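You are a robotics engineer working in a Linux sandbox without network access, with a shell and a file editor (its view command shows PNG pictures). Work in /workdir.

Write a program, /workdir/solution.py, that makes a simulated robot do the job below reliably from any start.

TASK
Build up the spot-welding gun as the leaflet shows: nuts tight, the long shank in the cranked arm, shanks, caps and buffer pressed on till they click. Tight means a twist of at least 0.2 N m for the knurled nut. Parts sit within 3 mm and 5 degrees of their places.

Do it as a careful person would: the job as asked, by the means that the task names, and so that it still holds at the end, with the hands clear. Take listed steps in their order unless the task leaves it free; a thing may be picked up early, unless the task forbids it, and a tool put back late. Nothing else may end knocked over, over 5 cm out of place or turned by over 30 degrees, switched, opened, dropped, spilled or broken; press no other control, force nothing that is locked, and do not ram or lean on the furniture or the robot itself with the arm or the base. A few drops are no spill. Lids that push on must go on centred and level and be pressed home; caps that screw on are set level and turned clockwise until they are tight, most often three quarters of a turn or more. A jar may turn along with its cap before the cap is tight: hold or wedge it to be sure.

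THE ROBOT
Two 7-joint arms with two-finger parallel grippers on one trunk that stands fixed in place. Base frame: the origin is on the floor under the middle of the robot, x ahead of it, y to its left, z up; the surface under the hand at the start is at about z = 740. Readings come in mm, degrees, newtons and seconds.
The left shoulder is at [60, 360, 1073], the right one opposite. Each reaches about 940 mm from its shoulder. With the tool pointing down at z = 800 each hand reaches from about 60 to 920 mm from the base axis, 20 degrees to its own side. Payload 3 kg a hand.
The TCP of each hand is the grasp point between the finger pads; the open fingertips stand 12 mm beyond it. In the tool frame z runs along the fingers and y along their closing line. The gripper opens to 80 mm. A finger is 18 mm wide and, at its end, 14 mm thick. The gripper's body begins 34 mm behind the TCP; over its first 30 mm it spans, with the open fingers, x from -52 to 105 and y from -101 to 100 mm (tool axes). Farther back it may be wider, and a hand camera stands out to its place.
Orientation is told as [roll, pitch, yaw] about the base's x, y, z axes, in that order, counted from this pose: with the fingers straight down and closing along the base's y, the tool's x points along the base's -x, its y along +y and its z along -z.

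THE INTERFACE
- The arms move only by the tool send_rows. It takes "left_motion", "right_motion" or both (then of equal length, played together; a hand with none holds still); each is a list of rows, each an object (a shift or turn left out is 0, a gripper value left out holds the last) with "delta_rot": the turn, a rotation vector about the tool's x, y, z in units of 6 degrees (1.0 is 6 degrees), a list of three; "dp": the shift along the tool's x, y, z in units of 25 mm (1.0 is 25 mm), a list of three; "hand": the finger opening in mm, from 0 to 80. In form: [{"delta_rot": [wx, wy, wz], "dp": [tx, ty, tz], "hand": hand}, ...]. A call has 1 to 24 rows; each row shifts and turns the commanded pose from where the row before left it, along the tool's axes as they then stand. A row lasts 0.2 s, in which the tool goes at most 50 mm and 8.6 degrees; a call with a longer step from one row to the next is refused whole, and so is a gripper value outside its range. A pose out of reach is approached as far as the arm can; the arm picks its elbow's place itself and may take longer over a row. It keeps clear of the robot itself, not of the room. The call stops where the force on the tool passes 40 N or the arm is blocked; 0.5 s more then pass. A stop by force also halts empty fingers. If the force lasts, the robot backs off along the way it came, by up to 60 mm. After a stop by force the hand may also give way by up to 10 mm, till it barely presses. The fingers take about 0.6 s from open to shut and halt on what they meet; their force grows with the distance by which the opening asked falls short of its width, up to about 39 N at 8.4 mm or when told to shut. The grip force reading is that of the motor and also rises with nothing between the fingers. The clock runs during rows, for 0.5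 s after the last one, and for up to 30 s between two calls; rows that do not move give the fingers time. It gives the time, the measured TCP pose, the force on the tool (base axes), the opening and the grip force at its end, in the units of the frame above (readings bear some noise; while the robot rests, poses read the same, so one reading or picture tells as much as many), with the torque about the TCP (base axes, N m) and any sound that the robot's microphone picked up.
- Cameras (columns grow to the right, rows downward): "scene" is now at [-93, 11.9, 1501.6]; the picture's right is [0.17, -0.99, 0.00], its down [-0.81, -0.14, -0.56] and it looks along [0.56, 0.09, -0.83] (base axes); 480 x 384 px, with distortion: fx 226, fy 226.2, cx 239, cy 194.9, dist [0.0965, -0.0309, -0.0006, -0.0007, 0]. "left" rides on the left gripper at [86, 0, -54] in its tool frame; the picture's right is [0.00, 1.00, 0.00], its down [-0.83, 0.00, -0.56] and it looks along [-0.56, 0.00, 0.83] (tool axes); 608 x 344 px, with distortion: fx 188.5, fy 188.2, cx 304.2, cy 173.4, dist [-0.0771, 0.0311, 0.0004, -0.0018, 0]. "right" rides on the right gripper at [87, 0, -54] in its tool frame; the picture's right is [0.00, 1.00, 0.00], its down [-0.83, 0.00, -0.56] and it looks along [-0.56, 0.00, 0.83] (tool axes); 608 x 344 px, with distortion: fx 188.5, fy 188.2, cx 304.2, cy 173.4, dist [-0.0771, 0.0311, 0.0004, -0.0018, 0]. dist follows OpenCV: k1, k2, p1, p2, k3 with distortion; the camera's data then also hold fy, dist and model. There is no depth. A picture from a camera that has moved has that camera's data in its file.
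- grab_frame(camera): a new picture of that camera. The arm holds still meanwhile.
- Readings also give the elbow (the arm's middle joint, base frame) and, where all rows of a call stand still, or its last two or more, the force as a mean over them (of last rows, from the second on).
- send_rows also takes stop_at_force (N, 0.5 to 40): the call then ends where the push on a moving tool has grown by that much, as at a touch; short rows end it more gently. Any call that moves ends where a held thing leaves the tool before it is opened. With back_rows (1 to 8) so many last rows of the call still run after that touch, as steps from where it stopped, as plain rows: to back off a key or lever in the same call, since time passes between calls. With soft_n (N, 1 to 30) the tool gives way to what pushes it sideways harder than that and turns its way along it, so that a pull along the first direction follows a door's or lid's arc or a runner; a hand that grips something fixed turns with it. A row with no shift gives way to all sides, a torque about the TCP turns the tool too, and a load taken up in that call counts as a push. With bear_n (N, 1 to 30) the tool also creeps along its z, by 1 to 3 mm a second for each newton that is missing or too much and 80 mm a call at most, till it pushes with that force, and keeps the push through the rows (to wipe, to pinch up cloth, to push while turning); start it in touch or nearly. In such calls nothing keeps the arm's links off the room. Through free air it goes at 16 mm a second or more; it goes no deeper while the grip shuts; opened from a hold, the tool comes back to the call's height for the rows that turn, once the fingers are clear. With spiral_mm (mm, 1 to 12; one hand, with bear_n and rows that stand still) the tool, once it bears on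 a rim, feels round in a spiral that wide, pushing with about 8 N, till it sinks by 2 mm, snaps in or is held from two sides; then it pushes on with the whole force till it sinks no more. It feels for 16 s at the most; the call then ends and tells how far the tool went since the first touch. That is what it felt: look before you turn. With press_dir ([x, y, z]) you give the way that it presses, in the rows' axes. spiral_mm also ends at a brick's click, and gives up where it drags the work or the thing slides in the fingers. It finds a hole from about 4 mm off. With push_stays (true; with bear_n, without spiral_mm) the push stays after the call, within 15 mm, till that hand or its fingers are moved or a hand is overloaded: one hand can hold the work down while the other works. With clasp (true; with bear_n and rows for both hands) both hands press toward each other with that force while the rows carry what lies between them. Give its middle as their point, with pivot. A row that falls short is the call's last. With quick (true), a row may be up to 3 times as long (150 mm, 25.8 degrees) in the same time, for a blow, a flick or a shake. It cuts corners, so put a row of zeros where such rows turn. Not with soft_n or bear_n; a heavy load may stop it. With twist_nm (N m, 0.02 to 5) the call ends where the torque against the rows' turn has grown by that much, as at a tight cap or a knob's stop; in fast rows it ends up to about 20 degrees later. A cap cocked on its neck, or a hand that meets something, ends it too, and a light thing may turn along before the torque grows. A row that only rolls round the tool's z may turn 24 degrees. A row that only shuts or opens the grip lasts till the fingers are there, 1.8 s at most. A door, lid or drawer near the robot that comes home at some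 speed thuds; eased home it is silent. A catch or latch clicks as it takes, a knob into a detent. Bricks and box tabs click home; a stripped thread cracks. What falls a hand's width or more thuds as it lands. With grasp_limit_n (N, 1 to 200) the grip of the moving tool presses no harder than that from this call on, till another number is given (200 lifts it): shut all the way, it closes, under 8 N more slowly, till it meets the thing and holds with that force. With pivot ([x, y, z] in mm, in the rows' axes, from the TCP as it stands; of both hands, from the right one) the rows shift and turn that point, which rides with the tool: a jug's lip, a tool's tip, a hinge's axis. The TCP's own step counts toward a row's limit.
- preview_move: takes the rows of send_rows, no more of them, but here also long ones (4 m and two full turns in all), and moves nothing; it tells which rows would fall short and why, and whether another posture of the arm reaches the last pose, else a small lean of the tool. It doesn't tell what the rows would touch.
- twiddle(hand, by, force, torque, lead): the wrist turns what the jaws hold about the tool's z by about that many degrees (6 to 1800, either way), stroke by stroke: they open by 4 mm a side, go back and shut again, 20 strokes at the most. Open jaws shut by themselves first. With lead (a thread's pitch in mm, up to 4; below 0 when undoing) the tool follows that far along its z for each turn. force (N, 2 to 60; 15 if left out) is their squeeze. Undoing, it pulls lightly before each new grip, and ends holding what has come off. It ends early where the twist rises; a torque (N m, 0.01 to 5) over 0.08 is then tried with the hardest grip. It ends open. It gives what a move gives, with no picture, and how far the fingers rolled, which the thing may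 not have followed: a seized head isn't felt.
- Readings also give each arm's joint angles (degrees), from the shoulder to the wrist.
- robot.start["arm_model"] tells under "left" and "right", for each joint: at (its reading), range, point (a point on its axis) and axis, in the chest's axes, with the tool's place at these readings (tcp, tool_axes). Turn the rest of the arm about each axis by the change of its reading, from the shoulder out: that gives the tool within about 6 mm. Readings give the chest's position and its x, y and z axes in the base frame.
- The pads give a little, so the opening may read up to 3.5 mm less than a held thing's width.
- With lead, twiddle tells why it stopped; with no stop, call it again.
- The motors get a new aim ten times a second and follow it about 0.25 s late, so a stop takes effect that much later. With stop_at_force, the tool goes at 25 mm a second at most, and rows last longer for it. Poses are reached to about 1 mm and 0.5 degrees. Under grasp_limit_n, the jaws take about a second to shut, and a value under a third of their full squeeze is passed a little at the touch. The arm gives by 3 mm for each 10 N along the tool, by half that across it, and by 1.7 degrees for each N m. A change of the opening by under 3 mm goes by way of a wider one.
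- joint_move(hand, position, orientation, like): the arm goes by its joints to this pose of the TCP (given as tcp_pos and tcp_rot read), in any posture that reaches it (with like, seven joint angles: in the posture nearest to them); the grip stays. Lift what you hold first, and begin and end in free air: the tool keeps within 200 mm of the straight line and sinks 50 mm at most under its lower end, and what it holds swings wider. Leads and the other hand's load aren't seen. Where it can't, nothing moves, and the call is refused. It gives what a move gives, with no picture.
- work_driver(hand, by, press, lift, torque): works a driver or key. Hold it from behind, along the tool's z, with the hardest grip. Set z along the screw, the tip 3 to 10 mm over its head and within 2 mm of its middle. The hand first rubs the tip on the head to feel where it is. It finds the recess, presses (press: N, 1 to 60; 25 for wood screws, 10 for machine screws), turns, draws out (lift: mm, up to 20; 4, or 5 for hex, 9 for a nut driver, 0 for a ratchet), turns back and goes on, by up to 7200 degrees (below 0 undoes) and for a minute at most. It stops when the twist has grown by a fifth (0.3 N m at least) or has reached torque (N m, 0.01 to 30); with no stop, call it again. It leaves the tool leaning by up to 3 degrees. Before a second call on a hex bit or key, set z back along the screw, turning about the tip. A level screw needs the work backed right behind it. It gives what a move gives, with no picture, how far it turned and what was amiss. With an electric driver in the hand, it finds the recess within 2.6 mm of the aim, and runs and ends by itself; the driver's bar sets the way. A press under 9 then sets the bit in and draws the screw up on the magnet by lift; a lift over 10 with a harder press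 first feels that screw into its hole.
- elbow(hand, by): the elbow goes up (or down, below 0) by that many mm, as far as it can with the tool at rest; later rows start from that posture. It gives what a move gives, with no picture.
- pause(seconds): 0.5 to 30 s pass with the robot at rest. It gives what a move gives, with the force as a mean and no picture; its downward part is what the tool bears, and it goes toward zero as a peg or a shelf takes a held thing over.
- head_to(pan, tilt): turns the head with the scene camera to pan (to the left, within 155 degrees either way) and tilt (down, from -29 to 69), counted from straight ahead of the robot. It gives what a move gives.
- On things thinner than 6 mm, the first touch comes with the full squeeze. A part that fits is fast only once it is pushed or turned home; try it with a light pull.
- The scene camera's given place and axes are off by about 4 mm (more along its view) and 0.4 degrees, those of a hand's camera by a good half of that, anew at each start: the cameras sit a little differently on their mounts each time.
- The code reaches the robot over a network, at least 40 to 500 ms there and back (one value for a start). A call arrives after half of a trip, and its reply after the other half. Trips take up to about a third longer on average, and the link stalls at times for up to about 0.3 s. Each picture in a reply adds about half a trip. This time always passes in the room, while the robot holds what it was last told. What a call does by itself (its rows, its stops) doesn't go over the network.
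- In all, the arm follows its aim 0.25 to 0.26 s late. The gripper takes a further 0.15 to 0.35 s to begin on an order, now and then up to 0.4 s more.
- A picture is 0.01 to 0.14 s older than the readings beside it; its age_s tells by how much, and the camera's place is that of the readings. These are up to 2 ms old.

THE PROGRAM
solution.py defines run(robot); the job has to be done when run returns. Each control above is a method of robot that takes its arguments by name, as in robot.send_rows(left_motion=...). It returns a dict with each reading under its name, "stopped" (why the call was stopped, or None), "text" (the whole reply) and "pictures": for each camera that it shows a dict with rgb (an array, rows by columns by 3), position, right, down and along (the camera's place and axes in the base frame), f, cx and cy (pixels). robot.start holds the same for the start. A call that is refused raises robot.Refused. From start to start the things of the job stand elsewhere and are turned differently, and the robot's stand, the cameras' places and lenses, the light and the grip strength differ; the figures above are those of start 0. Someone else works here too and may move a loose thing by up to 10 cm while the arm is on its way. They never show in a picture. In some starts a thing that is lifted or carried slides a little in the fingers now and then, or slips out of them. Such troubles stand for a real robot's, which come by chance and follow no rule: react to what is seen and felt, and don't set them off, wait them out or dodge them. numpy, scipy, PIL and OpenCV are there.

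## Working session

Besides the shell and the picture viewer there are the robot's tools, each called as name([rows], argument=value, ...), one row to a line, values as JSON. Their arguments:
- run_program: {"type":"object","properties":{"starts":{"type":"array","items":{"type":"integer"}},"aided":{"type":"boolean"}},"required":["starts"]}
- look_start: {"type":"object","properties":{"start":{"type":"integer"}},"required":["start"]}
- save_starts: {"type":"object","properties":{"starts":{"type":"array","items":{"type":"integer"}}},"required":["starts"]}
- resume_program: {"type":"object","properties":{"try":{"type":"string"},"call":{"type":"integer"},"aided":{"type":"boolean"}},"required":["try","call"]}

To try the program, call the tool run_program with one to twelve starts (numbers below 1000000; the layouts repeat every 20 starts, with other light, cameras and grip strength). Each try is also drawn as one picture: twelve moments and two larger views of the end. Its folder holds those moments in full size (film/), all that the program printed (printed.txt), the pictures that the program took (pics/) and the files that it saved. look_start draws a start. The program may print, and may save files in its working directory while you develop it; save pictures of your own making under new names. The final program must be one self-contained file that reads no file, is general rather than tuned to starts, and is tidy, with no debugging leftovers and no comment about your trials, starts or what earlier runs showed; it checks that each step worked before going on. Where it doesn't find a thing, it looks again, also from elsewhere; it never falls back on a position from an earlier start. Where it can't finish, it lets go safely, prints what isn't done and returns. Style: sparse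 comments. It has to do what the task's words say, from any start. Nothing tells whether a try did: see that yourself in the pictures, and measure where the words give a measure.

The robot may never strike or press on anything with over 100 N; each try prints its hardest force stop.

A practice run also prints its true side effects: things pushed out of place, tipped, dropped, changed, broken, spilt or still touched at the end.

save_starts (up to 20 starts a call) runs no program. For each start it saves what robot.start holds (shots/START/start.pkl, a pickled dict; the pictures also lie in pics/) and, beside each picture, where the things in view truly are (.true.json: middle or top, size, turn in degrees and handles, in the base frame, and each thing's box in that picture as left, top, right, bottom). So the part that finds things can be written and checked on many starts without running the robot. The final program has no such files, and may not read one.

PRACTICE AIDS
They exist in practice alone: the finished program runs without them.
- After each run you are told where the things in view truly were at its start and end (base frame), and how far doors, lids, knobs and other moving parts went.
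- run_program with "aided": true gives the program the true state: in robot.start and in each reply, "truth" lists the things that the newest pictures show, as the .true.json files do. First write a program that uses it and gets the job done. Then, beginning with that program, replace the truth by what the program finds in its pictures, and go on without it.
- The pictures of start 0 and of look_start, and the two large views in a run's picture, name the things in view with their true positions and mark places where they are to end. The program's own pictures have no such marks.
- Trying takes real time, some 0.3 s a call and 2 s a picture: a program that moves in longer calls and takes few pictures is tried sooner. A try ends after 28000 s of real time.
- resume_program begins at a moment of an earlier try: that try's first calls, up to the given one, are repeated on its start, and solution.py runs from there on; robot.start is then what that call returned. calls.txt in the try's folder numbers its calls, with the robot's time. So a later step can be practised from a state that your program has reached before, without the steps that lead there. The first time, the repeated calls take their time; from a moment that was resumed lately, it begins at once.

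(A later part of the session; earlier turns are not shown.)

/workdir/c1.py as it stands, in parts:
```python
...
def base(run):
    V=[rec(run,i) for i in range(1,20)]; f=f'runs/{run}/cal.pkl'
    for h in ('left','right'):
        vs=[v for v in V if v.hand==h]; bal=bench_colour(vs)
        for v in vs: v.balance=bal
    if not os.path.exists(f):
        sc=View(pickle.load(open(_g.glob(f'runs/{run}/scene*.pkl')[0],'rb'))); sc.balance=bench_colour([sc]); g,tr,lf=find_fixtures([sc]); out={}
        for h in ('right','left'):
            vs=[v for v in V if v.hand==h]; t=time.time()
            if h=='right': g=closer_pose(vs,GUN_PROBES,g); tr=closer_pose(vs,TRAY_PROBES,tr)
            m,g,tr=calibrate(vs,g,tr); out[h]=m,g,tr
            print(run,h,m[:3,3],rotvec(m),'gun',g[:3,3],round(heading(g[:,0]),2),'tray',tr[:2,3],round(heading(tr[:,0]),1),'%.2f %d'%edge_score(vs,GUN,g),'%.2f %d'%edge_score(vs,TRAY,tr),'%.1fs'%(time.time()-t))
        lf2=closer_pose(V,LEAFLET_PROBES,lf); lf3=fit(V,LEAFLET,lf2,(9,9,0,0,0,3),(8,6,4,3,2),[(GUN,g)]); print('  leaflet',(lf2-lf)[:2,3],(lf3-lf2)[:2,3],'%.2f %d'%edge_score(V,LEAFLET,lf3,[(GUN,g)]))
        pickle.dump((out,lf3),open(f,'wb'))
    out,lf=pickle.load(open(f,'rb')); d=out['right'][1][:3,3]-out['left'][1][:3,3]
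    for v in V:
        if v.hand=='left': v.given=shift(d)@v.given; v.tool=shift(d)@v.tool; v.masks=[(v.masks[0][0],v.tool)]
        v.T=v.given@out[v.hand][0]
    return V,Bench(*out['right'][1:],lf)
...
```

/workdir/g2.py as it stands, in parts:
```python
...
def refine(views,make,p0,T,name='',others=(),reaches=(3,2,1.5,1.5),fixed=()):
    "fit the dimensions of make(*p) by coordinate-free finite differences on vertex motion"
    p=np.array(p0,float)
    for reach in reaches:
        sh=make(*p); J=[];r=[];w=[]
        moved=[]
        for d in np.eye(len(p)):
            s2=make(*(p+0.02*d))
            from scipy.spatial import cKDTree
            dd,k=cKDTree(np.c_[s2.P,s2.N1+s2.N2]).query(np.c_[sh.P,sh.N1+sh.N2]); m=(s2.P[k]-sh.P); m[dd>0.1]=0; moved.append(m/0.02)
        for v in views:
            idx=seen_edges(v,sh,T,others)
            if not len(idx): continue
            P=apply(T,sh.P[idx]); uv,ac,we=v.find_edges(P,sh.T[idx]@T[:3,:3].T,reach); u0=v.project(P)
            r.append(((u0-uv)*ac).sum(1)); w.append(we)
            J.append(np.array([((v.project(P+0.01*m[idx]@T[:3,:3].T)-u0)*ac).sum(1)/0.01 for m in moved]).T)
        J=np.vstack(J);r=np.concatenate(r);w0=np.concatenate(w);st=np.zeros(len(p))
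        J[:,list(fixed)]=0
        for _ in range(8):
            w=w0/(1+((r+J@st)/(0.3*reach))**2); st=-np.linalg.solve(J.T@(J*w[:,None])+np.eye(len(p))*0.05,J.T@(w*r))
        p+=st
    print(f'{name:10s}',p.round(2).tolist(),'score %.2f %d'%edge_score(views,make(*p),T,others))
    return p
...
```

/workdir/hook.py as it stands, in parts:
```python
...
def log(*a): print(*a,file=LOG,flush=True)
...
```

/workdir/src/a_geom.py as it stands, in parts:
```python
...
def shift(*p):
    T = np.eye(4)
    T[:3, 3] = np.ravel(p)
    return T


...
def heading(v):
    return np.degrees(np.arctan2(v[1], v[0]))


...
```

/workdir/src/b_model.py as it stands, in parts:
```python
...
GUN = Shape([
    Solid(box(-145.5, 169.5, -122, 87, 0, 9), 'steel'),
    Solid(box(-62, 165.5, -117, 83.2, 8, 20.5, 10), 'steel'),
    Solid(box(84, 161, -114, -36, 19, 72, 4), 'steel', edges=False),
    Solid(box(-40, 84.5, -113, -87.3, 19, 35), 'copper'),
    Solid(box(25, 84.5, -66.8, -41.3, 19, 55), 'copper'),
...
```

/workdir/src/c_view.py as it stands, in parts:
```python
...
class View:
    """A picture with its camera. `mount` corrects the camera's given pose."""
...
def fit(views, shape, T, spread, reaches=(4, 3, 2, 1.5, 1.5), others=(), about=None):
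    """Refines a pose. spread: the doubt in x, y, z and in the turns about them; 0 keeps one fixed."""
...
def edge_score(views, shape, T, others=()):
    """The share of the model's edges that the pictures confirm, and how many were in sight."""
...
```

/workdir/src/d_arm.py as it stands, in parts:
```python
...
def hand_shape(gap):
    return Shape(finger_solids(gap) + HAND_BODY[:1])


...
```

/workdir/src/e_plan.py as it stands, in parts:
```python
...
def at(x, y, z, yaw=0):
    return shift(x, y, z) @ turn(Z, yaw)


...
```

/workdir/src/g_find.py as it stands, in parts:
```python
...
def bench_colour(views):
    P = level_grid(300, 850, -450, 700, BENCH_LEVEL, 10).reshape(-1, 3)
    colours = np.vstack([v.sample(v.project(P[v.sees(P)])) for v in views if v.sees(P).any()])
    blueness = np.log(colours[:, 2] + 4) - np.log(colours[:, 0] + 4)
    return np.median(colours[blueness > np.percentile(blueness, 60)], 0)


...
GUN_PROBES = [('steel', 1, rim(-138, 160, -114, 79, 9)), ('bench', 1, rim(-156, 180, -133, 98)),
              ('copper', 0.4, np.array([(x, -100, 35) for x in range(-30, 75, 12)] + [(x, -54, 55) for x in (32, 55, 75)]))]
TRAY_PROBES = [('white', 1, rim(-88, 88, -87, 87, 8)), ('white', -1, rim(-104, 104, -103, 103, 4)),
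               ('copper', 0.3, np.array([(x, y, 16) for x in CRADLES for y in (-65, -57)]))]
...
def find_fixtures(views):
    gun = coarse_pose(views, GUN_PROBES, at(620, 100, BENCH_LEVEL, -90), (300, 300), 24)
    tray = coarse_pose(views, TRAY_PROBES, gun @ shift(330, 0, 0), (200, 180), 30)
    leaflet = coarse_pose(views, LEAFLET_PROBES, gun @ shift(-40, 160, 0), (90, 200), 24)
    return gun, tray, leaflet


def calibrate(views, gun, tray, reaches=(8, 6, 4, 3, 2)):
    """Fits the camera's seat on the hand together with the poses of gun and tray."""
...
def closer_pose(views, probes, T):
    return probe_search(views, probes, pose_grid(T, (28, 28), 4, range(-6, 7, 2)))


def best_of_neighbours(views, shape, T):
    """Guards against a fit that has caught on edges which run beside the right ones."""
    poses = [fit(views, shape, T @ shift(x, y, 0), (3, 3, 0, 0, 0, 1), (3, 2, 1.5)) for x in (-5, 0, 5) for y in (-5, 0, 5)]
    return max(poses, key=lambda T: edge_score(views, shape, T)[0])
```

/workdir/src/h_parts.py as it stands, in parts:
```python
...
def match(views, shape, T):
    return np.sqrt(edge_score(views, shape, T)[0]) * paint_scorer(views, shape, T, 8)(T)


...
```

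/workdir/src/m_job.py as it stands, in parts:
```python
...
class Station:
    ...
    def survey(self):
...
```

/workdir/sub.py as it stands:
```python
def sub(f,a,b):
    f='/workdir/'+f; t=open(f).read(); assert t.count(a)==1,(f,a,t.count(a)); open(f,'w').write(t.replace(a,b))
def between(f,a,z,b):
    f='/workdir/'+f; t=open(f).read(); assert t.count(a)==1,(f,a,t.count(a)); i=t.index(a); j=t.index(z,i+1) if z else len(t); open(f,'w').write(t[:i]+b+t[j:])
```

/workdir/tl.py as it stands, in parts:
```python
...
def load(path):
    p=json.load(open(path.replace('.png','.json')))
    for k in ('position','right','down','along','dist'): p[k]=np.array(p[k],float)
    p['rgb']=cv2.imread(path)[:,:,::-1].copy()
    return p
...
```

View /workdir/v/a.png

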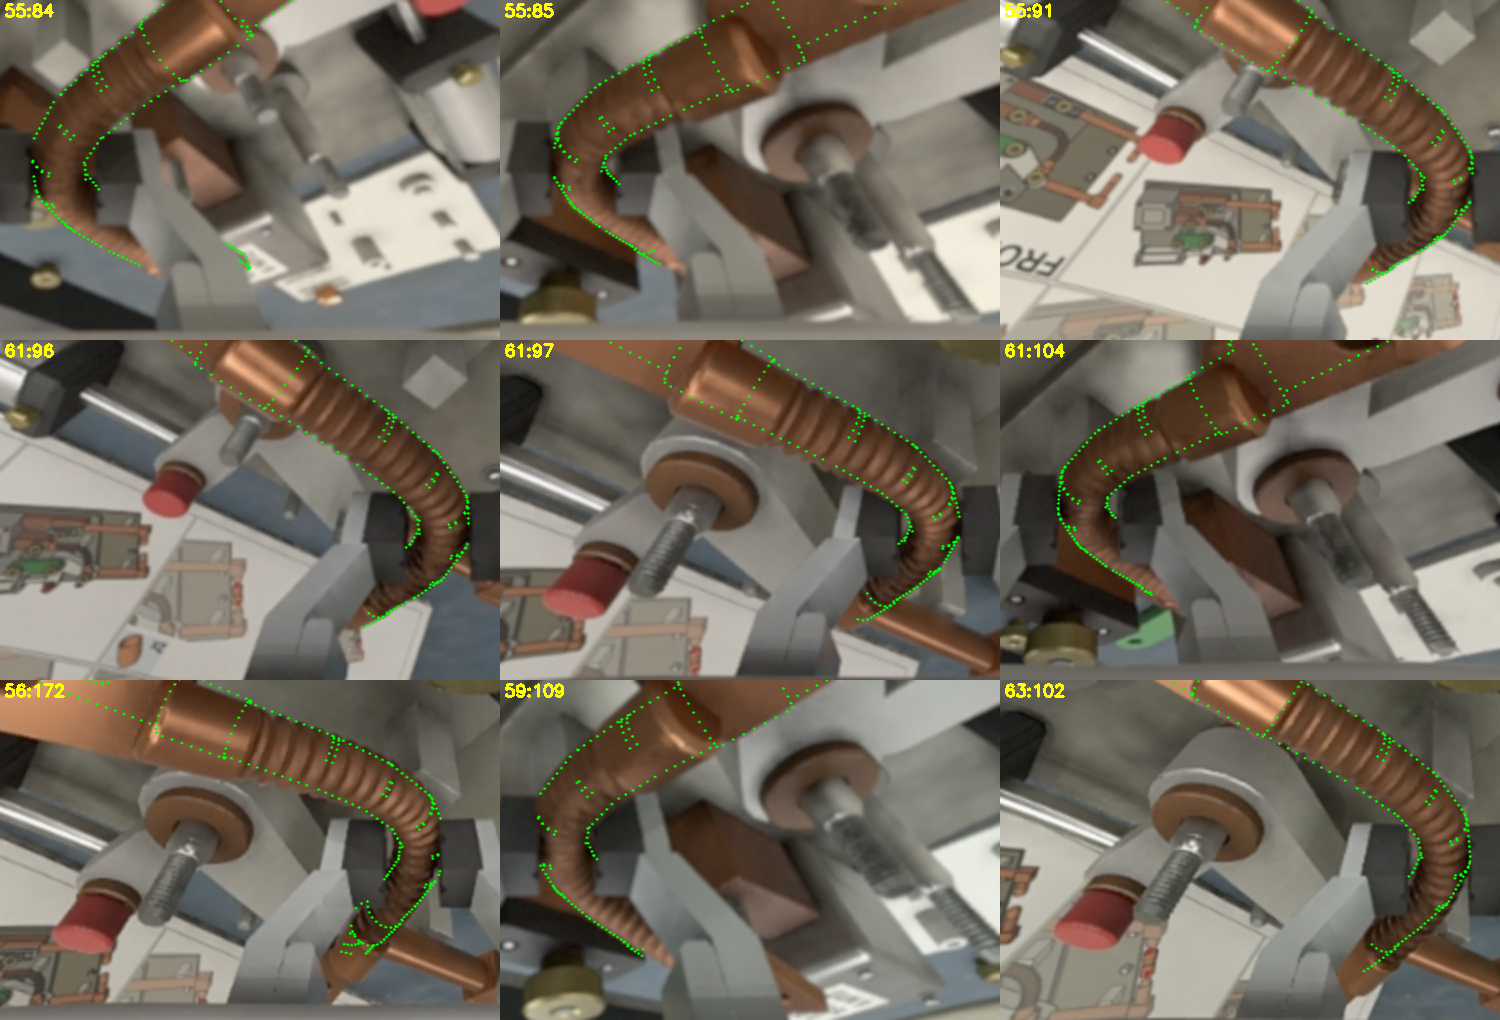

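```bash
cd /workdir; grep SURVEY runs/018_start62/log.txt; python lg.py 018_start62 0,2,16,18 | cut -c1-175 | grep -v "^  register\|review" | head -70
```

```text
SURVEY gun [546.7 29.8 739.8] missing [] cpu 63
STEP 0 straight arm t83.9 pic20
 choose 0.3 fit R0/0 y-266 straight arm [321.7 68.1 750.4] t0 <T[-0.7 -0.1 -0.4] t0 y-0> 0s
  elbow sag 66
  approach p21 q0.00 off [-0.5 -0.2 -0.0] 0.0  <T[-36.2 -16.9 -0.4] t0 y3>
 !search straight arm [321.7 68.1 750.4]
 !take failed
 choose 0.1 fit R0/0 y-263 straight arm [285.4 50.7 750.3] t0 <T[-0.4 0.3 -0.3] t0 y-0> 0s
  approach p25 q0.84 off [0.1 0.3 -0.4] -0.0  <T[-0.5 0.0 0.0] t0 y-0>
  take gap 15.6/16.0 q0.80  <T[-0.1 0.6 -0.1] t0 y-0>
  hold p27 1.00/0.81 [-0.1 -0.0 0.3] [-0.0 0.2 -0.0]  <T[-0.0 0.2 -0.1] t0 y0>
 !push failed calls 45 at [0.3 -2.0 38.3] drop 0 misses [0.1 0.2] [-1.2 -1.3] [0.5 -0.8] [-2.0 1.8] [-1.6 -0.1] [-0.3 1.7] [0.9 0.1] [1.6 1.7] [1.6 -0.5] [] pitch 0
  hold p28 0.94/0.81 [-0.7 -0.2 2.3] [-1.4 10.8 -0.0]  <T[-0.8 -0.5 0.1] t12 y-0>
  hold p29 1.01/0.81 [-0.3 0.0 -0.4] [-1.3 -0.3 0.3]  <T[-1.0 -0.3 0.3] t4 y-0>
 !push failed calls 32 at [-2.0 -0.4 27.6] drop 0 misses [-1.2 0.7] [0.1 -0.0] [] pitch 11
 !set_down
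 !search straight arm [449.9 301.0 752.2]
  elbow sag 110
 choose 0.6 fit L0/0 y-120 straight arm [452.1 289.7 750.5] t0 <T[-1.1 10.3 -0.5] t0 y0> 0s
  approach p33 q0.82 off [0.2 1.1 0.3] -0.1  <T[-1.3 9.2 -0.7] t0 y0>
  take gap 15.5/16.0 q0.82  <T[-1.0 10.1 -0.9] t0 y0>
  hold p35 1.02/0.83 [-0.0 0.0 0.6] [-0.2 -0.8 0.1]  <T[-0.4 9.4 -1.0] t0 y0>
 !push calls 27 at [-1.4 0.4 0.3] drop 0 misses [0.8 -0.6] [] pitch 1
  hold p36 0.99/0.83 [-0.0 -0.2 -0.0] [-0.3 -1.3 -0.1]  <T[-0.9 9.6 -0.8] t0 y-0>
  seen [37] h0.7 q0.79  <T[-1.6 10.6 0.2] t0 y-0>
  fast []
STEP 2 nut t407.2 pic41
 choose 0.3 fit L0/0 y-59 nut [305.1 -83.3 747.7] t0 <T[-0.1 -0.7 -0.7] t0> 5s
  approach p42 q0.28 off [-0.4 -2.4 0.0] 0.0  <T[0.3 1.7 -0.7] t0>
 !search nut [305.1 -83.3 747.7]
  elbow sag 65
  elbow sag 68
  elbow sag 110
  elbow sag 92
 !take failed
 choose 0.3 fit L0/0 y-59 nut [305.2 -94.1 747.3] t0 <T[-0.2 10.1 -0.3] t0> 2s
  elbow sag 78
  approach p69 q0.77 off [0.7 -0.6 -0.0] 0.0  <T[-0.9 10.7 -0.3] t0>
  take gap 24.8/25.2 q0.69  <T[-0.8 11.2 -0.2] t0>
  elbow sag 112
  hold p71 0.91/0.69 [0.0 0.0 0.0] [0.0 0.0 0.0]  <T[-1.6 10.6 -1.4] t0>
  push calls 12 at [-0.1 0.6 9.1] drop 0 misses  [] pitch 0
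  tighten left 2173 279 280 214* 0*#0.07 9
  seen [72] h0.9 q0.72  <T[-0.7 10.3 -0.1] t0>
  fast []
STEP 16 short shank t681.7 pic72
 choose 10.3 relay R3/0 y89 short shank [448.2 -203.7 756.4] t89 <T[-0.2 -0.3 -0.4] t90> 7s
  elbow sag 135
  approach p73 q0.85 off [-0.1 -0.1 -0.0] -0.3  <T[-0.1 -0.1 -0.4] t90>
  take gap 36.2/37.3 q0.76  <T[-0.6 -0.3 -0.5] t89>
 !set_down
 !search short shank [449.7 299.5 748.5]
  elbow sag 126
 choose 1.8 fit L0/0 y-119 short shank [454.9 287.1 749.1] t92 <T[-0.9 9.9 -1.1] t90> 0s
  approach p78 q0.85 off [-0.1 0.3 -0.0] -0.3  <T[-0.8 9.6 -1.1] t90>
  take gap 14.9/16.0 q0.72  <T[-1.1 9.6 -1.1] t90>
 !hold p80 0.68/0.72 [0.1 -0.1 2.9] [0.0 -0.0 -0.0]  <T[0.1 10.4 -0.2] t81>
 !push failed calls 25 at [-1.2 1.4 12.1] drop 0 misses [-0.7 -0.2] [0.1 -0.1] [0.4 0.3] [] pitch 2
  hold p81 0.72/0.72 [0.0 0.0 0.0] [0.0 0.0 0.0]  <T[1.1 10.5 -0.7] t80>
 !push failed calls 10 at [-1.4 -0.4 11.9] drop 0 misses  [] pitch 2
 !set_down
 !search short shank [348.6 -99.7 748.9]
 choose 1.6 fit R0/0 y-30 short shank [351.0 -101.1 748.0] t89 <T[-1.0 10.1 -0.0] t90> 0s
  approach p85 q0.06 off [-0.8 -0.7 -0.0] -8.3  <T[-0.2 10.8 -0.0] t90>
  take gap 15.1/16.0 q0.41  <T[-6.2 3.7 -0.0] t90>
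  hold p87 0.69/0.41 [0.0 0.0 0.0] [0.0 0.0 0.0]  <T[-8.0 0.1 -0.0] t90>
 !push failed calls 45 at [-1.1 0.4 23.4] drop 0 misses [-0.7 -1.8] [0.5 0.3] [-0.8 -0.3] [-1.1 0.5] [0.5 -1.1] [0.3 1.5] [2.1 -0.5] [2.4 0.8] [-1.4 1.6] [] pitch 0
  elbow sag 99
 !hold p88 0.72/0.41 [0.1 -0.1 4.0] [-0.0 -0.0 0.0]  <T[-7.7 -0.0 3.7] t89>
 !push failed calls 55 at [0.9 3.0 20.8] drop 0 misses [-0.1 -1.2] [-0.7 0.7] [0.3 -0.8] [1.4 0.2] [-0.9 0.2] [1.0 2.1] [-2.0 0.4] [-0.9 -1.0] [1.8 -0.2] [] pitch 0
 !set_down
```

```bash
cd /workdir; cat src/g_find.py; cat sv.py | head -40
```

```text
# ---------------------------------------------------------------- finding things

HUES = {'red': (0, 13), 'copper': (37, 13), 'brass': (76, 13), 'green': (137, 22)}


def ramp(v, low, high):
    return np.clip((v - low) / (high - low), 0, 1)


def bench_colour(views):
    P = level_grid(300, 850, -450, 700, BENCH_LEVEL, 10).reshape(-1, 3)
    colours = np.vstack([v.sample(v.project(P[v.sees(P)])) for v in views if v.sees(P).any()])
    blueness = np.log(colours[:, 2] + 4) - np.log(colours[:, 0] + 4)
    return np.median(colours[blueness > np.percentile(blueness, 60)], 0)


def paint_maps(view, paints):
    """How well each pixel matches each paint, with the bench's blue as the white balance."""
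    r, g, b = np.log((view.img + 4) / (view.balance + 4).astype(np.float32)).transpose(2, 0, 1)
    light, u, v = (r + g + b) / 3, r - g - 0.14, g - b - 0.135
    strength, hue = ramp(np.hypot(u, v), 0.12, 0.26), np.degrees(np.arctan2(v, u))
    blue = ramp(-(u + v) * 0.707, 0.05, 0.13) * (1 - ramp(np.abs(u - v), 0.12, 0.25))
    neutral = (1 - blue) * (1 - strength)
    maps = {'bench': blue, 'steel': neutral, 'grey': neutral, 'black': neutral * ramp(-light, -0.1, 0.15),
            'white': neutral * ramp(light, 0.3, 0.6), 'silver': neutral * ramp(light, -0.1, 0.3)}
    if 'grey' in paints and view.expected is not None:
        shaded = ramp(cv2.dilate(light, np.ones((31, 31))) - light, 0.2, 0.45)
        maps['grey'] = neutral * np.where(view.expected == PAINTS.index('bench'), 1, shaded)
    for paint in set(paints) & set(HUES):
        maps[paint] = strength * np.exp(-0.5 * (wrap(hue - HUES[paint][0]) / HUES[paint][1]) ** 4)
    return np.dstack([maps[paint] for paint in paints]).astype(np.float32)


def probe_search(views, probes, poses):
    """The pose at which groups of points (paint, weight, points) fall best on their paints."""
    total = np.zeros(len(poses))
    for view in views:
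        maps = paint_maps(view, [paint for paint, _, _ in probes])
        placed = inv(view.T) @ poses
        for k, (_, weight, P) in enumerate(probes):
            uv = view.pixels((P @ placed[:, :3, :3].transpose(0, 2, 1) + placed[:, None, :3, 3]).astype(np.float32))
            total += weight * np.where(view.holds(uv), view.sample(uv, maps[..., k].copy()), 0.3).mean(1)
    return poses[total.argmax()]


def pose_grid(centre, reach, step, turns):
    offsets = level_grid(-reach[0], reach[0], -reach[1], reach[1], 0, step).reshape(-1, 3)
    poses = np.repeat([centre @ turn(Z, a) for a in turns], len(offsets), 0)
    poses[:, :3, 3] += np.tile(offsets, (len(turns), 1))
    return poses


def rim(x0, x1, y0, y1, z=0, spacing=25):
    return outline_mark([(x0, y0, z), (x1, y0, z), (x1, y1, z), (x0, y1, z)], spacing)[0]


def leaflet_points(u, t):
    return np.array([(a, 162 * b, 263 * b) for a in u for b in t])


GUN_PROBES = [('steel', 1, rim(-138, 160, -114, 79, 9)), ('bench', 1, rim(-156, 180, -133, 98)),
              ('copper', 0.4, np.array([(x, -100, 35) for x in range(-30, 75, 12)] + [(x, -54, 55) for x in (32, 55, 75)]))]
TRAY_PROBES = [('white', 1, rim(-88, 88, -87, 87, 8)), ('white', -1, rim(-104, 104, -103, 103, 4)),
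               ('copper', 0.3, np.array([(x, y, 16) for x in CRADLES for y in (-65, -57)]))]
LEAFLET_PROBES = [('white', 1, np.vstack([leaflet_points(range(-200, 201, 25), [0.02]),
                                          leaflet_points((-205, 205), np.arange(0.05, 1, 0.1))])),
                  ('white', -1, np.vstack([leaflet_points(range(-200, 201, 25), [-0.04]),
                                           leaflet_points((-224, 224), np.arange(0.05, 1, 0.1))]))]


def coarse_pose(views, probes, guess, reach, turns):
    T = probe_search(views, probes, pose_grid(guess, reach, 12, range(-turns, turns + 1, 6)))
    return probe_search(views, probes, pose_grid(T, (12, 12), 3, np.arange(-6, 6.1, 1.5)))


def find_fixtures(views):
    gun = coarse_pose(views, GUN_PROBES, at(620, 100, BENCH_LEVEL, -90), (300, 300), 24)
    tray = coarse_pose(views, TRAY_PROBES, gun @ shift(330, 0, 0), (200, 180), 30)
    leaflet = coarse_pose(views, LEAFLET_PROBES, gun @ shift(-40, 160, 0), (90, 200), 24)
    return gun, tray, leaflet


def calibrate(views, gun, tray, reaches=(8, 6, 4, 3, 2)):
    """Fits the camera's seat on the hand together with the poses of gun and tray."""
    def poses(x):
        return twist(x[:6]), gun @ at(*x[6:10]), tray @ at(x[10], x[11], x[8], x[12])

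    def scene(x):
        mount, gun, tray = poses(x)
        return [(v, v.given @ mount, shape, T) for v in views for shape, T in ((GUN, gun), (TRAY, tray))]

    mount, gun, tray = poses(align(scene, (2, 2, 3, 0.2, 0.2, 0.2, 9, 9, 0.3, 3, 9, 9, 3), reaches))
    for view in views:
        view.T = view.given @ mount
    return mount, gun, tray


def closer_pose(views, probes, T):
    return probe_search(views, probes, pose_grid(T, (28, 28), 4, range(-6, 7, 2)))


def best_of_neighbours(views, shape, T):
    """Guards against a fit that has caught on edges which run beside the right ones."""
    poses = [fit(views, shape, T @ shift(x, y, 0), (3, 3, 0, 0, 0, 1), (3, 2, 1.5)) for x in (-5, 0, 5) for y in (-5, 0, 5)]
    return max(poses, key=lambda T: edge_score(views, shape, T)[0])
"replays the identification of a survey: python sv.py RUNGLOB..."
from dev import *
from rv import truths,versus
import glob,dev
def survey_views(run):
    d=pickle.load(open(f'runs/{run}/survey.pkl','rb')); views=[]
    for i in range(1,21):
        r=pickle.load(open(f'runs/{run}/p{i:03d}.pkl','rb'))
        if r['bench']: break
        mount,bias,bal=d['arms'][r['arm']]; pic=dict(r['pic']); pic['rgb']=cv2.imdecode(pic['rgb'],1); pic['position']=np.array(pic['position'])+bias
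        v=View(pic,mount); v.tool=shift(bias-r['bias'])@r['tool']; v.masks=[(hand_shape(round(r['gap'])+1),v.tool)]; v.balance=bal; v.number=i; views.append(v)
    return views
if __name__=='__main__':
    Q={}; KEEP=[]; _s=sightings
    def sightings(*a):
        o=_s(*a); KEEP.append(o)
        for q,p in o: Q[id(p)]=q
        return o
    dev.sightings=sightings
    for pat in sys.argv[1:]:
        for f in sorted(glob.glob(f'runs/{pat}*/survey.pkl')):
            run=f.split('/')[1]; t=time.time(); b=restore(run,0); old=b.parts; b.parts=[]; views=survey_views(run)
            new=identify(b,views,KIT,b.gun[:3,3],800); b.parts=new
            ch=[p for p in new if not any(q.name==p.name and norm(q.centre-p.centre)<2.5 and angle_between(q.pose[:3,2],p.pose[:3,2])<12 for q in old)]
            print(run,len(new),'%.0fs'%(time.time()-t),'low',[(p.name,round(float(Q[id(p)]),2)) for p in new if Q[id(p)]<0.58],'lost',[(q.name,apply(inv(b.gun),q.centre).round().tolist(),versus(q,truths(run,range(1,21)))) for q in old if not any(q.name==p.name and norm(q.centre-p.centre)<2.5 for p in new)],'changed',[(p.name,apply(inv(b.gun),p.centre).round().tolist(),versus(p,truths(run,range(1,21)))) for p in ch],flush=True)
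```

```bash
cd /workdir; sed -n '/^def match/,$p' src/c_view.py; sed -n '/^def edge_score/,/^def /p' src/c_view.py | head -30; grep -n "^def \|^class \|^[A-Z_]* =" src/c_view.py src/h_parts.py | cut -c1-150
```

```text
def edge_score(views, shape, T, others=()):
    """The share of the model's edges that the pictures confirm, and how many were in sight."""
    hits = []
    for view in views:
        index = seen_edges(view, shape, T, others)
        if len(index):
            P = apply(T, shape.P[index])
            uv, across, weight = view.find_edges(P, shape.T[index] @ T[:3, :3].T, 2)
            hits.append(np.minimum(weight / 0.25, 1) * np.exp(-(norm(uv - view.project(P)) / 0.9) ** 2))
    return (np.concatenate(hits).mean(), sum(map(len, hits))) if hits else (0.0, 0)
src/c_view.py:5:PAINTS = [None, 'bench', 'steel', 'white', 'silver', 'grey', 'black', 'copper', 'brass', 'red', 'green']
src/c_view.py:9:def lens_rays(size, f, c, dist):
src/c_view.py:17:class View:
src/c_view.py:119:def seen_edges(view, shape, T, others=(), most=350):
src/c_view.py:125:def align(scene, spread, reaches, others=()):
src/c_view.py:157:def fit(views, shape, T, spread, reaches=(4, 3, 2, 1.5, 1.5), others=(), about=None):
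src/c_view.py:172:def edge_score(views, shape, T, others=()):
src/h_parts.py:4:HIDDEN_BY = {'copper': ['copper'], 'brass': ['brass'], 'red': ['red'], 'green': ['green'], 'black': ['black', 'grey'],
src/h_parts.py:6:BORES = {'sleeve': 6, 'washer': 6, 'large bush': 6, 'small bush': 4.2, 'nut': 4.2}
src/h_parts.py:7:CELL = 4
src/h_parts.py:10:def paints_of(shape):
src/h_parts.py:14:def evidence(view, paints):
src/h_parts.py:21:def bench_outline(views):
src/h_parts.py:33:class Volume:
src/h_parts.py:82:def standing(name, rotation):
src/h_parts.py:89:def template(name, rotation):
src/h_parts.py:105:def rotations(name, tilts):
src/h_parts.py:110:def candidates(volume, name, tilts, count):
src/h_parts.py:132:def rested(bench, part):
src/h_parts.py:138:def nearest_views(views, point, count):
src/h_parts.py:143:def paint_scorer(views, shape, near, margin):
src/h_parts.py:173:def match(views, shape, T):
src/h_parts.py:177:def refined(views, name, T, doubt):
src/h_parts.py:186:def leaning(views, name, T):
src/h_parts.py:200:def height_seen(views, shape, seat, top):
src/h_parts.py:209:def sightings(volume, views, bench, name, count, fallen):
src/h_parts.py:234:def identify(bench, views, names, centre, reach, fallen=False, sure=0):
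```

```bash
cd /workdir; export OMP_NUM_THREADS=1; cat > g6.py <<'E'
"replays the calibration: python g6.py RUN..."
from dev import *
import glob
def raw(run):
    vs={'left':[],'right':[]}
    for i in range(1,21):
        r=pickle.load(open(f'runs/{run}/p{i:03d}.pkl','rb'))
        if r['bench']: break
        pic=dict(r['pic']); pic['rgb']=cv2.imdecode(pic['rgb'],1); v=View(pic); v.tool=shift(-r['bias'])@r['tool']; v.masks=[(hand_shape(round(r['gap'])+1),v.tool)]; vs[r['arm']].append(v)
    for own in vs.values():
        bal=bench_colour(own)
        for v in own: v.balance=bal
    sc=View(pickle.load(open(sorted(glob.glob(f'runs/{run}/scene*.pkl'))[0],'rb'))); sc.balance=bench_colour([sc])
    return sc,vs
P=lambda T:(T[:3,3].round(1).tolist(),round(heading(T[:3,0]),1))
if __name__=='__main__':
  for run in sys.argv[1:]:
    sc,vs=raw(run); gun,tray,leaf=find_fixtures([sc]); print(run,'scene',P(gun),P(tray)); own=vs['right']
    gun,tray=closer_pose(own,GUN_PROBES,gun),closer_pose(own,TRAY_PROBES,tray); print('closer',P(gun),P(tray))
    for h in ('right','left'):
        own=vs[h]; m,g,t=calibrate(own,gun,tray); print(h,'cal',P(g),P(t),m[:3,3],edge_score(own,GUN,g))
        for dy in (-10,-5,0,5,10,15):
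            T=fit(own[:4],GUN,shift(0,dy,0)@g,(3,3,0,0,0,1),(3,2,1.5)); print('  ',dy,P(T),np.round(edge_score(own[:4],GUN,T),2),round(match(own[:4],GUN,T),2))
        m,g,t=calibrate(own,best_of_neighbours(own[:4],GUN,g),t,(4,3,2,1.5,1.5)); print(h,'cal2',P(g),P(t),m[:3,3],edge_score(own,GUN,g))
        if h=='right': gun,tray=g,t
E
python g6.py 018_start62; python - <<'E'
import pickle,glob
for f in sorted(glob.glob('/workdir/runs/01[5-8]*/survey.pkl')):
    d=pickle.load(open(f,'rb')); g=d['gun'][:3,3]; print(f.split('/')[-2][1:].replace('_start',':'),((g[:2]-(46,40)+25)%50-25).round(1),d['arms']['left'][1].round(1),end=' | ')
E
```

```text
018_start62 scene ([551.0, 43.0, 740.0], np.float64(-91.5)) ([516.4, -274.9, 740.0], np.float64(-91.5))
closer ([543.0, 31.0, 740.0], np.float64(-91.5)) ([512.4, -274.9, 740.0], np.float64(-91.5))
right cal ([546.7, 28.2, 739.9], np.float64(-90.0)) ([511.7, -276.6, 739.9], np.float64(-89.9)) [-0.56 -1.77  6.45] (np.float64(0.37867440341668235), 3409)
15:21 [-0.2 -0.1] [-0.3  0.8  0.1] | 15:22 [ 0. -0.] [0.8 1.  0. ] | 15:23 [-0.6 -0.3] [-1.2 -0.1  0. ] | 15:24 [ 1.  -0.3] [ 1.1 -1.2 -0.1] | 15:25 [ 0.8 -0.7] [ 1.6 -0.7  0.2] | 15:27 [-0.1 -0.2] [-0.2  0.8 -0.1] | 15:29 [0.4 0.2] [1.1 0.6 0.2] | 15:30 [ 0.4 -0.7] [-0.1 -1.1  0.1] | 15:33 [-0.3 -0. ] [-0.6  0.7 -0.1] | 15:38 [0.3 0.7] [1.  0.8 0. ] | 15:39 [-0.4 -0.1] [-1.  -0.4  0. ] | 16:23 [-0.7 -0.4] [-1.2 -0.1 -0. ] | 16:24 [ 0.8 -0.3] [ 0.8 -1.4 -0.3] | 16:30 [ 0.4 -0.7] [-0.1 -1.   0.1] | 16:33 [-0.4 -0. ] [-0.7  0.7 -0.1] | 17:40 [ 0.8 -0.1] [ 1.6 -0.9 -0.2] | 17:41 [-0.3  0.1] [0.7 0.7 0.1] | 17:42 [ 0.8 -0.7] [ 1.3 -1.2  0.1] | 17:43 [-0.1  0.1] [ 0.2  0.8 -0.1] | 17:44 [-0.2  0.4] [0.4 1.2 0. ] | 17:45 [ 0.  -0.3] [-0.7 -0.9 -0.2] | 17:46 [ 0.5 -1.1] [ 0.8 -1.7  0.1] | 17:47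 [-0.5  0. ] [-1.   0.5 -0.1] | 17:48 [-0.1  1.3] [-0.8  1.1  0.2] | 17:49 [ 0.7 -1.2] [ 0.4 -1.5  0.2] | 17:50 [-0.4 -0.3] [-0.5  0.8  0. ] | 17:51 [-0.4 -1. ] [-1.1 -0.7  0.1] | 18:52 [ 0.9 -0.3] [ 0.9 -1.4  0. ] | 18:53 [0.7 0.1] [ 1.5 -0.3  0. ] | 18:54 [ 0.5 -0.8] [ 1.7 -0.5  0.1] | 18:55 [0.2 0. ] [0.6 0.7 0.3] | 18:56 [-0.6 -0.4] [-0.9  0.8  0.1] | 18:57 [ 0.2 -0. ] [ 1.2  0.5 -0. ] | 18:58 [ 0.1 -1. ] [-0.2 -1.5  0. ] | 18:59 [-0.8  0.3] [-0.3  1.  -0.1] | 18:60 [0.7 0.2] [ 1.7  0.2 -0.1] | 18:61 [ 0.4 -0.8] [ 0.2 -1.7  0. ] | 18:62 [  0.7 -10.2] [  1.4 -10.3   0.1] | 18:63 [0.9 0.1] [ 1.5 -0.3  0.4] | Traceback (most recent call last):
  File "/workdir/g6.py", line 23, in <module>
    T=fit(own[:4],GUN,shift(0,dy,0)@g,(3,3,0,0,0,1),(3,2,1.5)); print('  ',dy,P(T),np.round(edge_score(own[:4],GUN,T),2),round(match(own[:4],GUN,T),2))
                                                                                                                               ~~~~~^^^^^^^^^^^^^^^
  File "/workdir/src/h_parts.py", line 174, in match
    return np.sqrt(edge_score(views, shape, T)[0]) * paint_scorer(views, shape, T, 8)(T)
                                                     ~~~~~~~~~~~~^^^^^^^^^^^^^^^^^^^^
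  File "/workdir/src/h_parts.py", line 150, in paint_scorer
    window = view.window(low, high)
  File "/workdir/src/c_view.py", line 70, in window
    return SimpleNamespace(img=self.img[cut], depth=self.depth[cut], expected=self.expected[cut], balance=self.balance)
                                                    ~~~~~~~~~~^^^^^
TypeError: 'NoneType' object is not subscriptable
```

```bash
cd /workdir; export OMP_NUM_THREADS=1; sed -i 's/,round(match(own\[:4\],GUN,T),2))/)/; s/round(heading(T\[:3,0\]),1))/round(float(heading(T[:3,0])),1))/' g6.py; python g6.py 018_start62; cat > g7.py <<'E'
from g6 import *
for run in sys.argv[1:]:
    sc,vs=raw(run); gun,tray,leaf=find_fixtures([sc]); own=vs['right']; t0=time.time()
    g2,tray=closer_pose(own,GUN_PROBES,gun),closer_pose(own,TRAY_PROBES,tray); g3=closer_pose(own+vs['left'],GUN_PROBES,gun)
    e=lambda g:((g[:2,3]-(46,40)+25)%50-25).round(0)
    m,g,t=calibrate(own,at(*(g2[:2,3]-e(g2)),740,-90),tray); m2,gb,t=calibrate(own,shift(0,-10,0)@g,tray,(4,3,2,1.5,1.5)); m,g,t=calibrate(own,g,tray,(4,3,2,1.5,1.5))
    print(run,'scene',e(gun),'closer',e(g2),'both',e(g3),'score %.2f'%edge_score(own,GUN,g)[0],m[:3,3].round(1),'%.0fs'%(time.time()-t0),flush=True)
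E
(python g7.py 018_start5{2,3,4,5,6,7} > /tmp/a1 &  python g7.py 018_start5{8,9} 018_start6{0,1,2,3} > /tmp/a2; wait); cat /tmp/a1 /tmp/a2
```

```text
018_start62 scene ([551.0, 43.0, 740.0], -91.5) ([516.4, -274.9, 740.0], -91.5)
closer ([543.0, 31.0, 740.0], -91.5) ([512.4, -274.9, 740.0], -91.5)
right cal ([546.7, 28.2, 739.9], -90.0) ([511.7, -276.6, 739.9], -89.9) [-0.56 -1.77  6.45] (np.float64(0.37867440341668235), 3409)
   -10 ([546.7, 20.0, 739.9], -89.9) [   0.31 1400.  ]
   -5 ([546.7, 24.5, 739.9], -89.9) [   0.36 1400.  ]
   0 ([546.7, 29.0, 739.9], -89.9) [   0.37 1400.  ]
   5 ([546.7, 34.5, 739.9], -89.9) [   0.41 1400.  ]
   10 ([546.7, 40.2, 739.9], -89.9) [   0.65 1400.  ]
   15 ([546.7, 40.4, 739.9], -89.9) [   0.65 1400.  ]
right cal2 ([546.7, 30.0, 739.8], -90.0) ([511.7, -276.6, 739.8], -89.9) [-0.5  -1.88  6.54] (np.float64(0.35777132274458345), 3402)
left cal ([545.3, 30.6, 739.8], -90.0) ([510.4, -277.1, 739.8], -89.8) [-1.24 -1.5  -1.25] (np.float64(0.37839458670136256), 2639)
   -10 ([545.3, 20.4, 739.8], -90.0) [   0.3 1400. ]
   -5 ([545.4, 24.4, 739.8], -90.0) [   0.35 1400.  ]
   0 ([545.3, 30.5, 739.8], -90.0) [   0.37 1400.  ]
   5 ([545.3, 39.9, 739.8], -90.0) [   0.72 1400.  ]
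   10 ([545.3, 39.9, 739.8], -90.0) [   0.72 1400.  ]
   15 ([545.3, 44.3, 739.8], -90.0) [   0.41 1400.  ]
left cal2 ([545.3, 40.1, 739.7], -90.0) ([510.2, -277.2, 739.7], -89.9) [-1.28 -1.16 -1.5 ] (np.float64(0.6949334659718742), 2701)
018_start52 scene [-3.  8.] closer [1. 0.] both [1. 0.] score 0.59 [ 1.   1.7 -3. ] 7s
018_start53 scene [-2.  7.] closer [2. 3.] both [2. 3.] score 0.61 [-3.4  0.3 -1.4] 7s
018_start54 scene [-2.  0.] closer [6. 4.] both [-2.  4.] score 0.61 [-1.6  1.5  1.1] 7s
018_start55 scene [5. 0.] closer [1. 4.] both [-3.  4.] score 0.59 [ 1.5 -1.7  0.3] 7s
018_start56 scene [-3. -2.] closer [1. 2.] both [1. 2.] score 0.60 [ 1.5 -1.8  0.1] 7s
018_start57 scene [-1.  2.] closer [7. 6.] both [-1.  6.] score 0.61 [-0.9  0.1  1.6] 8s
018_start58 scene [0. 5.] closer [8. 5.] both [0. 1.] score 0.65 [ 0.2 -2.  -2.1] 8s
018_start59 scene [7. 1.] closer [7. 5.] both [-1.  5.] score 0.64 [ 1.8 -0.  -0.5] 7s
018_start60 scene [7. 4.] closer [7. 4.] both [-5.  4.] score 0.60 [1.6 0.4 0.9] 8s
018_start61 scene [ 1. 15.] closer [ 9. -1.] both [-3. -1.] score 0.65 [ 1.   1.7 -0.5] 8s
018_start62 scene [5. 3.] closer [-3. -9.] both [-3. -1.] score 0.63 [-0.5 -1.6  6.5] 7s
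018_start63 scene [-4.  2.] closer [ 0. -2.] both [-4.  2.] score 0.60 [ 0.   0.  -6.1] 7s
```

```bash
cd /workdir; export OMP_NUM_THREADS=1; python - <<'E'
from sub import *
sub('src/g_find.py','''    poses = [fit(views, shape, T @ shift(x, y, 0), (3, 3, 0, 0, 0, 1), (3, 2, 1.5)) for x in (-5, 0, 5) for y in (-5, 0, 5)]
    return max(poses, key=lambda T: edge_score(views, shape, T)[0])
''','''    for axis in (X, Y, X):
        poses = [fit(views, shape, T @ shift(way * axis), (3, 3, 0, 0, 0, 1), (3, 2, 1.5)) for way in range(-16, 17, 4)]
        T = max(poses, key=lambda T: edge_score(views, shape, T)[0])
    return T
''')
E
cat > tp.py <<'E'
"truth over time: python tp.py RUN word,word [from to]"
import pickle,sys,glob,numpy as np
run=sys.argv[1]; last=None; steps={}
for l in open(f'runs/{run}/log.txt'):
    if l.startswith('STEP'): st=l.split()[1]
    if '] pic ' in l: steps[int(l.split()[2])]=locals().get('st')
for f in sorted(glob.glob(f'runs/{run}/p[0-9]*.pkl')):
    i=int(f[-7:-4]); T=pickle.load(open(f,'rb'))['truth']
    if sys.argv[3:] and not int(sys.argv[3])<=i<=int(sys.argv[4]): continue
    o=[(w,np.round(t['centre'],1).tolist(),round(t.get('yaw',0),1),round(t.get('tilt',0))) for w in sys.argv[2].split(',') for t in T if 'centre' in t and w in t['name']]
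    if o!=last and o: print(i,'s',steps.get(i),*o)
    last=o or last
E
python tp.py 018_start57 cranked,pin,"small link" 84 120; python tp.py 018_start53 cranked,pin,"small link" 166 200;  python lg.py 018_start53 8,9,17 | cut -c1-140 | grep -v "review\|elbow"
```

```text
84 s 8 ('cranked', [575.0, 224.0, 795.0], -90.0, 1) ('pin', [617.0, -358.0, 759.0], -148.0, 0) ('small link', [609.0, 132.0, 792.0], 43.0, 1)
86 s 9 ('cranked', [576.0, 223.0, 795.0], -91.0, 0) ('pin', [617.0, -358.0, 759.0], -148.0, 0) ('small link', [608.0, 131.0, 792.0], 42.0, 0)
88 s 9 ('cranked', [576.0, 223.0, 795.0], -91.0, 0) ('pin', [617.0, -358.0, 759.0], -148.0, 1) ('small link', [608.0, 131.0, 792.0], 42.0, 0)
89 s 9 ('cranked', [576.0, 223.0, 795.0], -91.0, 0) ('pin', [608.0, 131.0, 841.0], -104.0, 1) ('small link', [608.0, 131.0, 792.0], 42.0, 0)
90 s 9 ('cranked', [576.0, 223.0, 795.0], -91.0, 1) ('pin', [608.0, 132.0, 792.0], -104.0, 0) ('small link', [608.0, 132.0, 792.0], 39.0, 0)
94 s 13 ('cranked', [575.0, 223.0, 795.0], -91.0, 1) ('pin', [608.0, 132.0, 792.0], -104.0, 1) ('small link', [608.0, 132.0, 792.0], 40.0, 1)
95 s 13 ('cranked', [575.0, 223.0, 795.0], -91.0, 0) ('pin', [608.0, 132.0, 792.0], -104.0, 0) ('small link', [608.0, 132.0, 792.0], 40.0, 0)
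99 s 19 ('cranked', [579.0, 222.0, 795.0], -93.0, 0) ('pin', [608.0, 130.0, 794.0], -102.0, 9) ('small link', [608.0, 129.0, 794.0], 36.0, 8)
102 s 19 ('cranked', [580.0, 222.0, 795.0], -94.0, 1) ('pin', [608.0, 128.0, 796.0], -103.0, 16) ('small link', [607.0, 128.0, 796.0], 32.0, 14)
104 s 19 ('cranked', [579.0, 222.0, 795.0], -94.0, 0) ('pin', [608.0, 128.0, 796.0], -102.0, 15) ('small link', [608.0, 128.0, 796.0], 32.0, 11)
105 s 19 ('cranked', [579.0, 222.0, 795.0], -93.0, 0) ('pin', [608.0, 128.0, 796.0], -102.0, 15) ('small link', [608.0, 128.0, 795.0], 33.0, 13)
106 s 19 ('cranked', [579.0, 222.0, 795.0], -93.0, 0) ('pin', [608.0, 128.0, 796.0], -101.0, 14) ('small link', [608.0, 128.0, 796.0], 34.0, 13)
107 s 19 ('cranked', [579.0, 222.0, 795.0], -93.0, 0) ('pin', [608.0, 129.0, 796.0], -101.0, 14) ('small link', [608.0, 128.0, 796.0], 33.0, 13)
109 s 21 ('cranked', [576.0, 222.0, 795.0], -91.0, 0) ('pin', [608.0, 131.0, 793.0], -101.0, 1) ('small link', [608.0, 131.0, 793.0], 37.0, 0)
112 s 20 ('cranked', [576.0, 222.0, 795.0], -91.0, 0) ('pin', [608.0, 132.0, 793.0], -101.0, 0) ('small link', [608.0, 131.0, 793.0], 37.0, 0)
166 s 8 ('cranked', [675.0, 173.0, 795.0], -90.0, 1) ('pin', [724.0, -385.0, 759.0], -146.0, 0) ('small link', [708.0, 83.0, 824.0], -25.0, 1)
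167 s 8 ('cranked', [674.0, 174.0, 795.0], -90.0, 1) ('pin', [724.0, -385.0, 759.0], -146.0, 0) ('small link', [708.0, 83.0, 792.0], -25.0, 1)
169 s 9 ('cranked', [675.0, 173.0, 795.0], -91.0, 1) ('small link', [708.0, 82.0, 792.0], -27.0, 1)
170 s 9 ('cranked', [675.0, 173.0, 795.0], -91.0, 1) ('pin', [724.0, -385.0, 759.0], -146.0, 0) ('small link', [708.0, 82.0, 792.0], -27.0, 1)
171 s 9 ('cranked', [675.0, 173.0, 795.0], -91.0, 1) ('pin', [724.0, -386.0, 759.0], -146.0, 1) ('small link', [708.0, 82.0, 792.0], -27.0, 1)
172 s 9 ('cranked', [675.0, 173.0, 795.0], -91.0, 1) ('pin', [707.0, 82.0, 843.0], -117.0, 1) ('small link', [708.0, 82.0, 792.0], -27.0, 1)
173 s 9 ('cranked', [675.0, 173.0, 795.0], -91.0, 1) ('pin', [708.0, 82.0, 792.0], -117.0, 0) ('small link', [708.0, 82.0, 792.0], -25.0, 1)
178 s 9 ('cranked', [674.0, 174.0, 795.0], -90.0, 1) ('pin', [708.0, 83.0, 792.0], -117.0, 0) ('small link', [708.0, 83.0, 792.0], -25.0, 1)
182 s 9 ('cranked', [676.0, 173.0, 795.0], -91.0, 1) ('pin', [708.0, 82.0, 792.0], -119.0, 0) ('small link', [708.0, 82.0, 792.0], -26.0, 0)
188 s 13 ('cranked', [674.0, 173.0, 795.0], -91.0, 1) ('pin', [708.0, 82.0, 792.0], -118.0, 0) ('small link', [708.0, 82.0, 792.0], -26.0, 1)
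189 s 13 ('cranked', [674.0, 173.0, 795.0], -91.0, 0) ('pin', [708.0, 82.0, 792.0], -118.0, 0) ('small link', [708.0, 82.0, 792.0], -26.0, 0)
193 s 17 ('cranked', [679.0, 172.0, 795.0], -93.0, 0) ('pin', [708.0, 80.0, 794.0], -125.0, 9) ('small link', [708.0, 80.0, 794.0], -34.0, 7)
194 s 17 ('cranked', [678.0, 173.0, 795.0], -93.0, 0) ('pin', [708.0, 80.0, 794.0], -125.0, 9) ('small link', [708.0, 80.0, 794.0], -34.0, 7)
195 s 17 ('cranked', [680.0, 172.0, 795.0], -94.0, 2) ('pin', [707.0, 78.0, 797.0], -128.0, 18) ('small link', [707.0, 78.0, 797.0], -38.0, 14)
196 s 17 ('cranked', [680.0, 172.0, 795.0], -94.0, 1) ('pin', [707.0, 78.0, 797.0], -128.0, 17) ('small link', [707.0, 78.0, 797.0], -38.0, 14)
STEP 8 small bush t1156.3 pic161
  register p162 host [-0.6 0.1 35.0] 0.5  <T[-0.0 -0.8 -0.2] t1 y-0>
  register p163 host [-1.2 0.1 35.0] -0.3  <T[-0.2 -0.9 -0.2] t1 y0>
  swing calls 16
 choose 1.6 fit L0/0 y-90 small bush [461.8 -115.7 747.8] t0 1s
  approach p164 q0.85 off [0.2 -0.3 -0.0] 0.0  <T[-1.0 0.1 -0.7] t0>
  take gap 18.3/20.0 q0.67  <T[-0.7 -0.1 -0.9] t1>
  register p166 host [-1.2 -0.0 35.0] -0.4  <T[-0.2 -0.9 -0.2] t1 y0>
  hold p166 0.86/0.67 [0.0 0.0 0.0] [0.0 0.0 0.0]  <T[-1.3 0.3 -0.4] t1>
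  push calls 10 at [0.3 -0.3 3.0] drop 3 misses  [] pitch 0
  seen [167] h0.4 q0.91  <T[-0.6 0.2 -0.2] t1>
  fast []
STEP 9 pin t1229.5 pic167
  register p168 host [-1.2 0.1 35.0] 0.1  <T[-0.5 -0.2 -0.2] t1 y-0>
  register p169 host [-1.0 0.1 35.0] -0.9  <T[-1.0 -0.4 -0.2] t1 y-0>
  swing calls 12
 choose 2.2 fit R-10/0 y0 pin [725.1 -385.6 758.9] t0 1s
  approach p170 q0.85 off [0.5 1.0 -0.0] 0.0  <T[-1.5 -0.4 0.1] t0>
  take gap 16.7/18.0 q0.75  <T[-1.2 -0.8 -0.3] t1>
  register p172 host [-1.3 -0.1 35.0] -1.0  <T[-0.9 -0.8 -0.2] t1 y0>
  hold p172 0.86/0.75 [0.0 0.0 0.0] [0.0 0.0 0.0]  <T[-1.0 -0.6 -0.5] t1>
  push calls 20 at [-0.0 0.0 2.4] drop 0 misses  [] pitch 10
  seen [173] h3.3 q0.79  <T[-0.4 -0.3 1.8] t0>
 !seen [173, 174, 175] h3.3 q0.73  <T[-0.4 -0.3 1.8] t0>
 !not fast []
  register p176 host [-1.0 0.0 35.0] -0.9  <T[-1.0 -0.4 -0.2] t1 y-0>
  swing calls 2
 choose 19.4 drag left [11.5 27.7] True pin [708.2 82.2 793.6] t0 <T[-0.2 -0.2 -1.6] t0> 2s
  approach p177 q0.76 off [-1.0 0.5 -0.0] 0.0  <T[0.8 -0.7 -1.5] t0>
  slid [2.9 7.4 0.0] of [11.5 27.7 0.0]
 !search pin [710.8 89.8 775.0]
  register p180 host [-1.1 -0.1 35.0] 0.1  <T[-0.3 -0.1 -0.2] t1 y-0>
  register p181 host [-1.2 0.3 35.0] -0.0  <T[-1.0 -0.1 -0.2] t1 y0>
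  register p182 host [-1.1 0.3 35.0] -1.0  <T[-0.4 -0.5 -0.2] t1 y-0>
  swing calls 13
 !seen [] h0.0 q0.05  <T[-0.9 -0.1 1.8] t0>
 !seen [183, 184] h2.0 q0.82  <T[-0.9 -0.1 1.8] t0>
  fast []
STEP 17 long shank t1437.5 pic189
 choose 0.5 fit L0/0 y0 long shank [555.2 -200.7 756.8] t89 0s
  approach p190 q0.77 off [0.3 0.1 0.0] 0.3 
  take gap 15.0/16.0 q0.78 
  register p192 host [-0.6 0.7 35.0] -0.8  <T[-2.5 -0.1 -0.2] t0 y-0>
  hold p192 0.66/0.78 [0.0 0.0 0.0] [0.0 0.0 0.0] 
  push calls 14 at [-0.2 0.1 7.3] drop 0 misses  [] pitch 0
  register p193 host [-1.2 1.3 35.0] -3.5  <T[-1.8 -0.2 -0.2] t0 y0>
 !not true [-1.9 -0.1 16.3]
  register p194 host [-1.0 1.3 35.0] -3.0  <T[-2.2 0.6 -0.2] t0 y-0>
  hold p194 0.67/0.78 [0.0 0.0 0.0] [0.0 0.0 0.0] 
  push calls 16 at [-0.7 -0.7 10.1] drop 0 misses  [] pitch 0
  register p195 host [-1.2 1.7 35.0] -4.8  <T[-3.2 0.4 -0.2] t2 y1>
 !not true [-0.8 -0.8 16.4]
 !set_down
 !search long shank [449.9 200.3 750.4]
 choose 1.9 fit L0/0 y0 long shank [450.1 199.4 747.9] t91 0s
  approach p199 q0.84 off [0.3 0.2 0.0] -0.1 
 !TOO LONG
END calls 1010 pics 199 sim 1550.3 real 2605 cpu 150 MB 265
```

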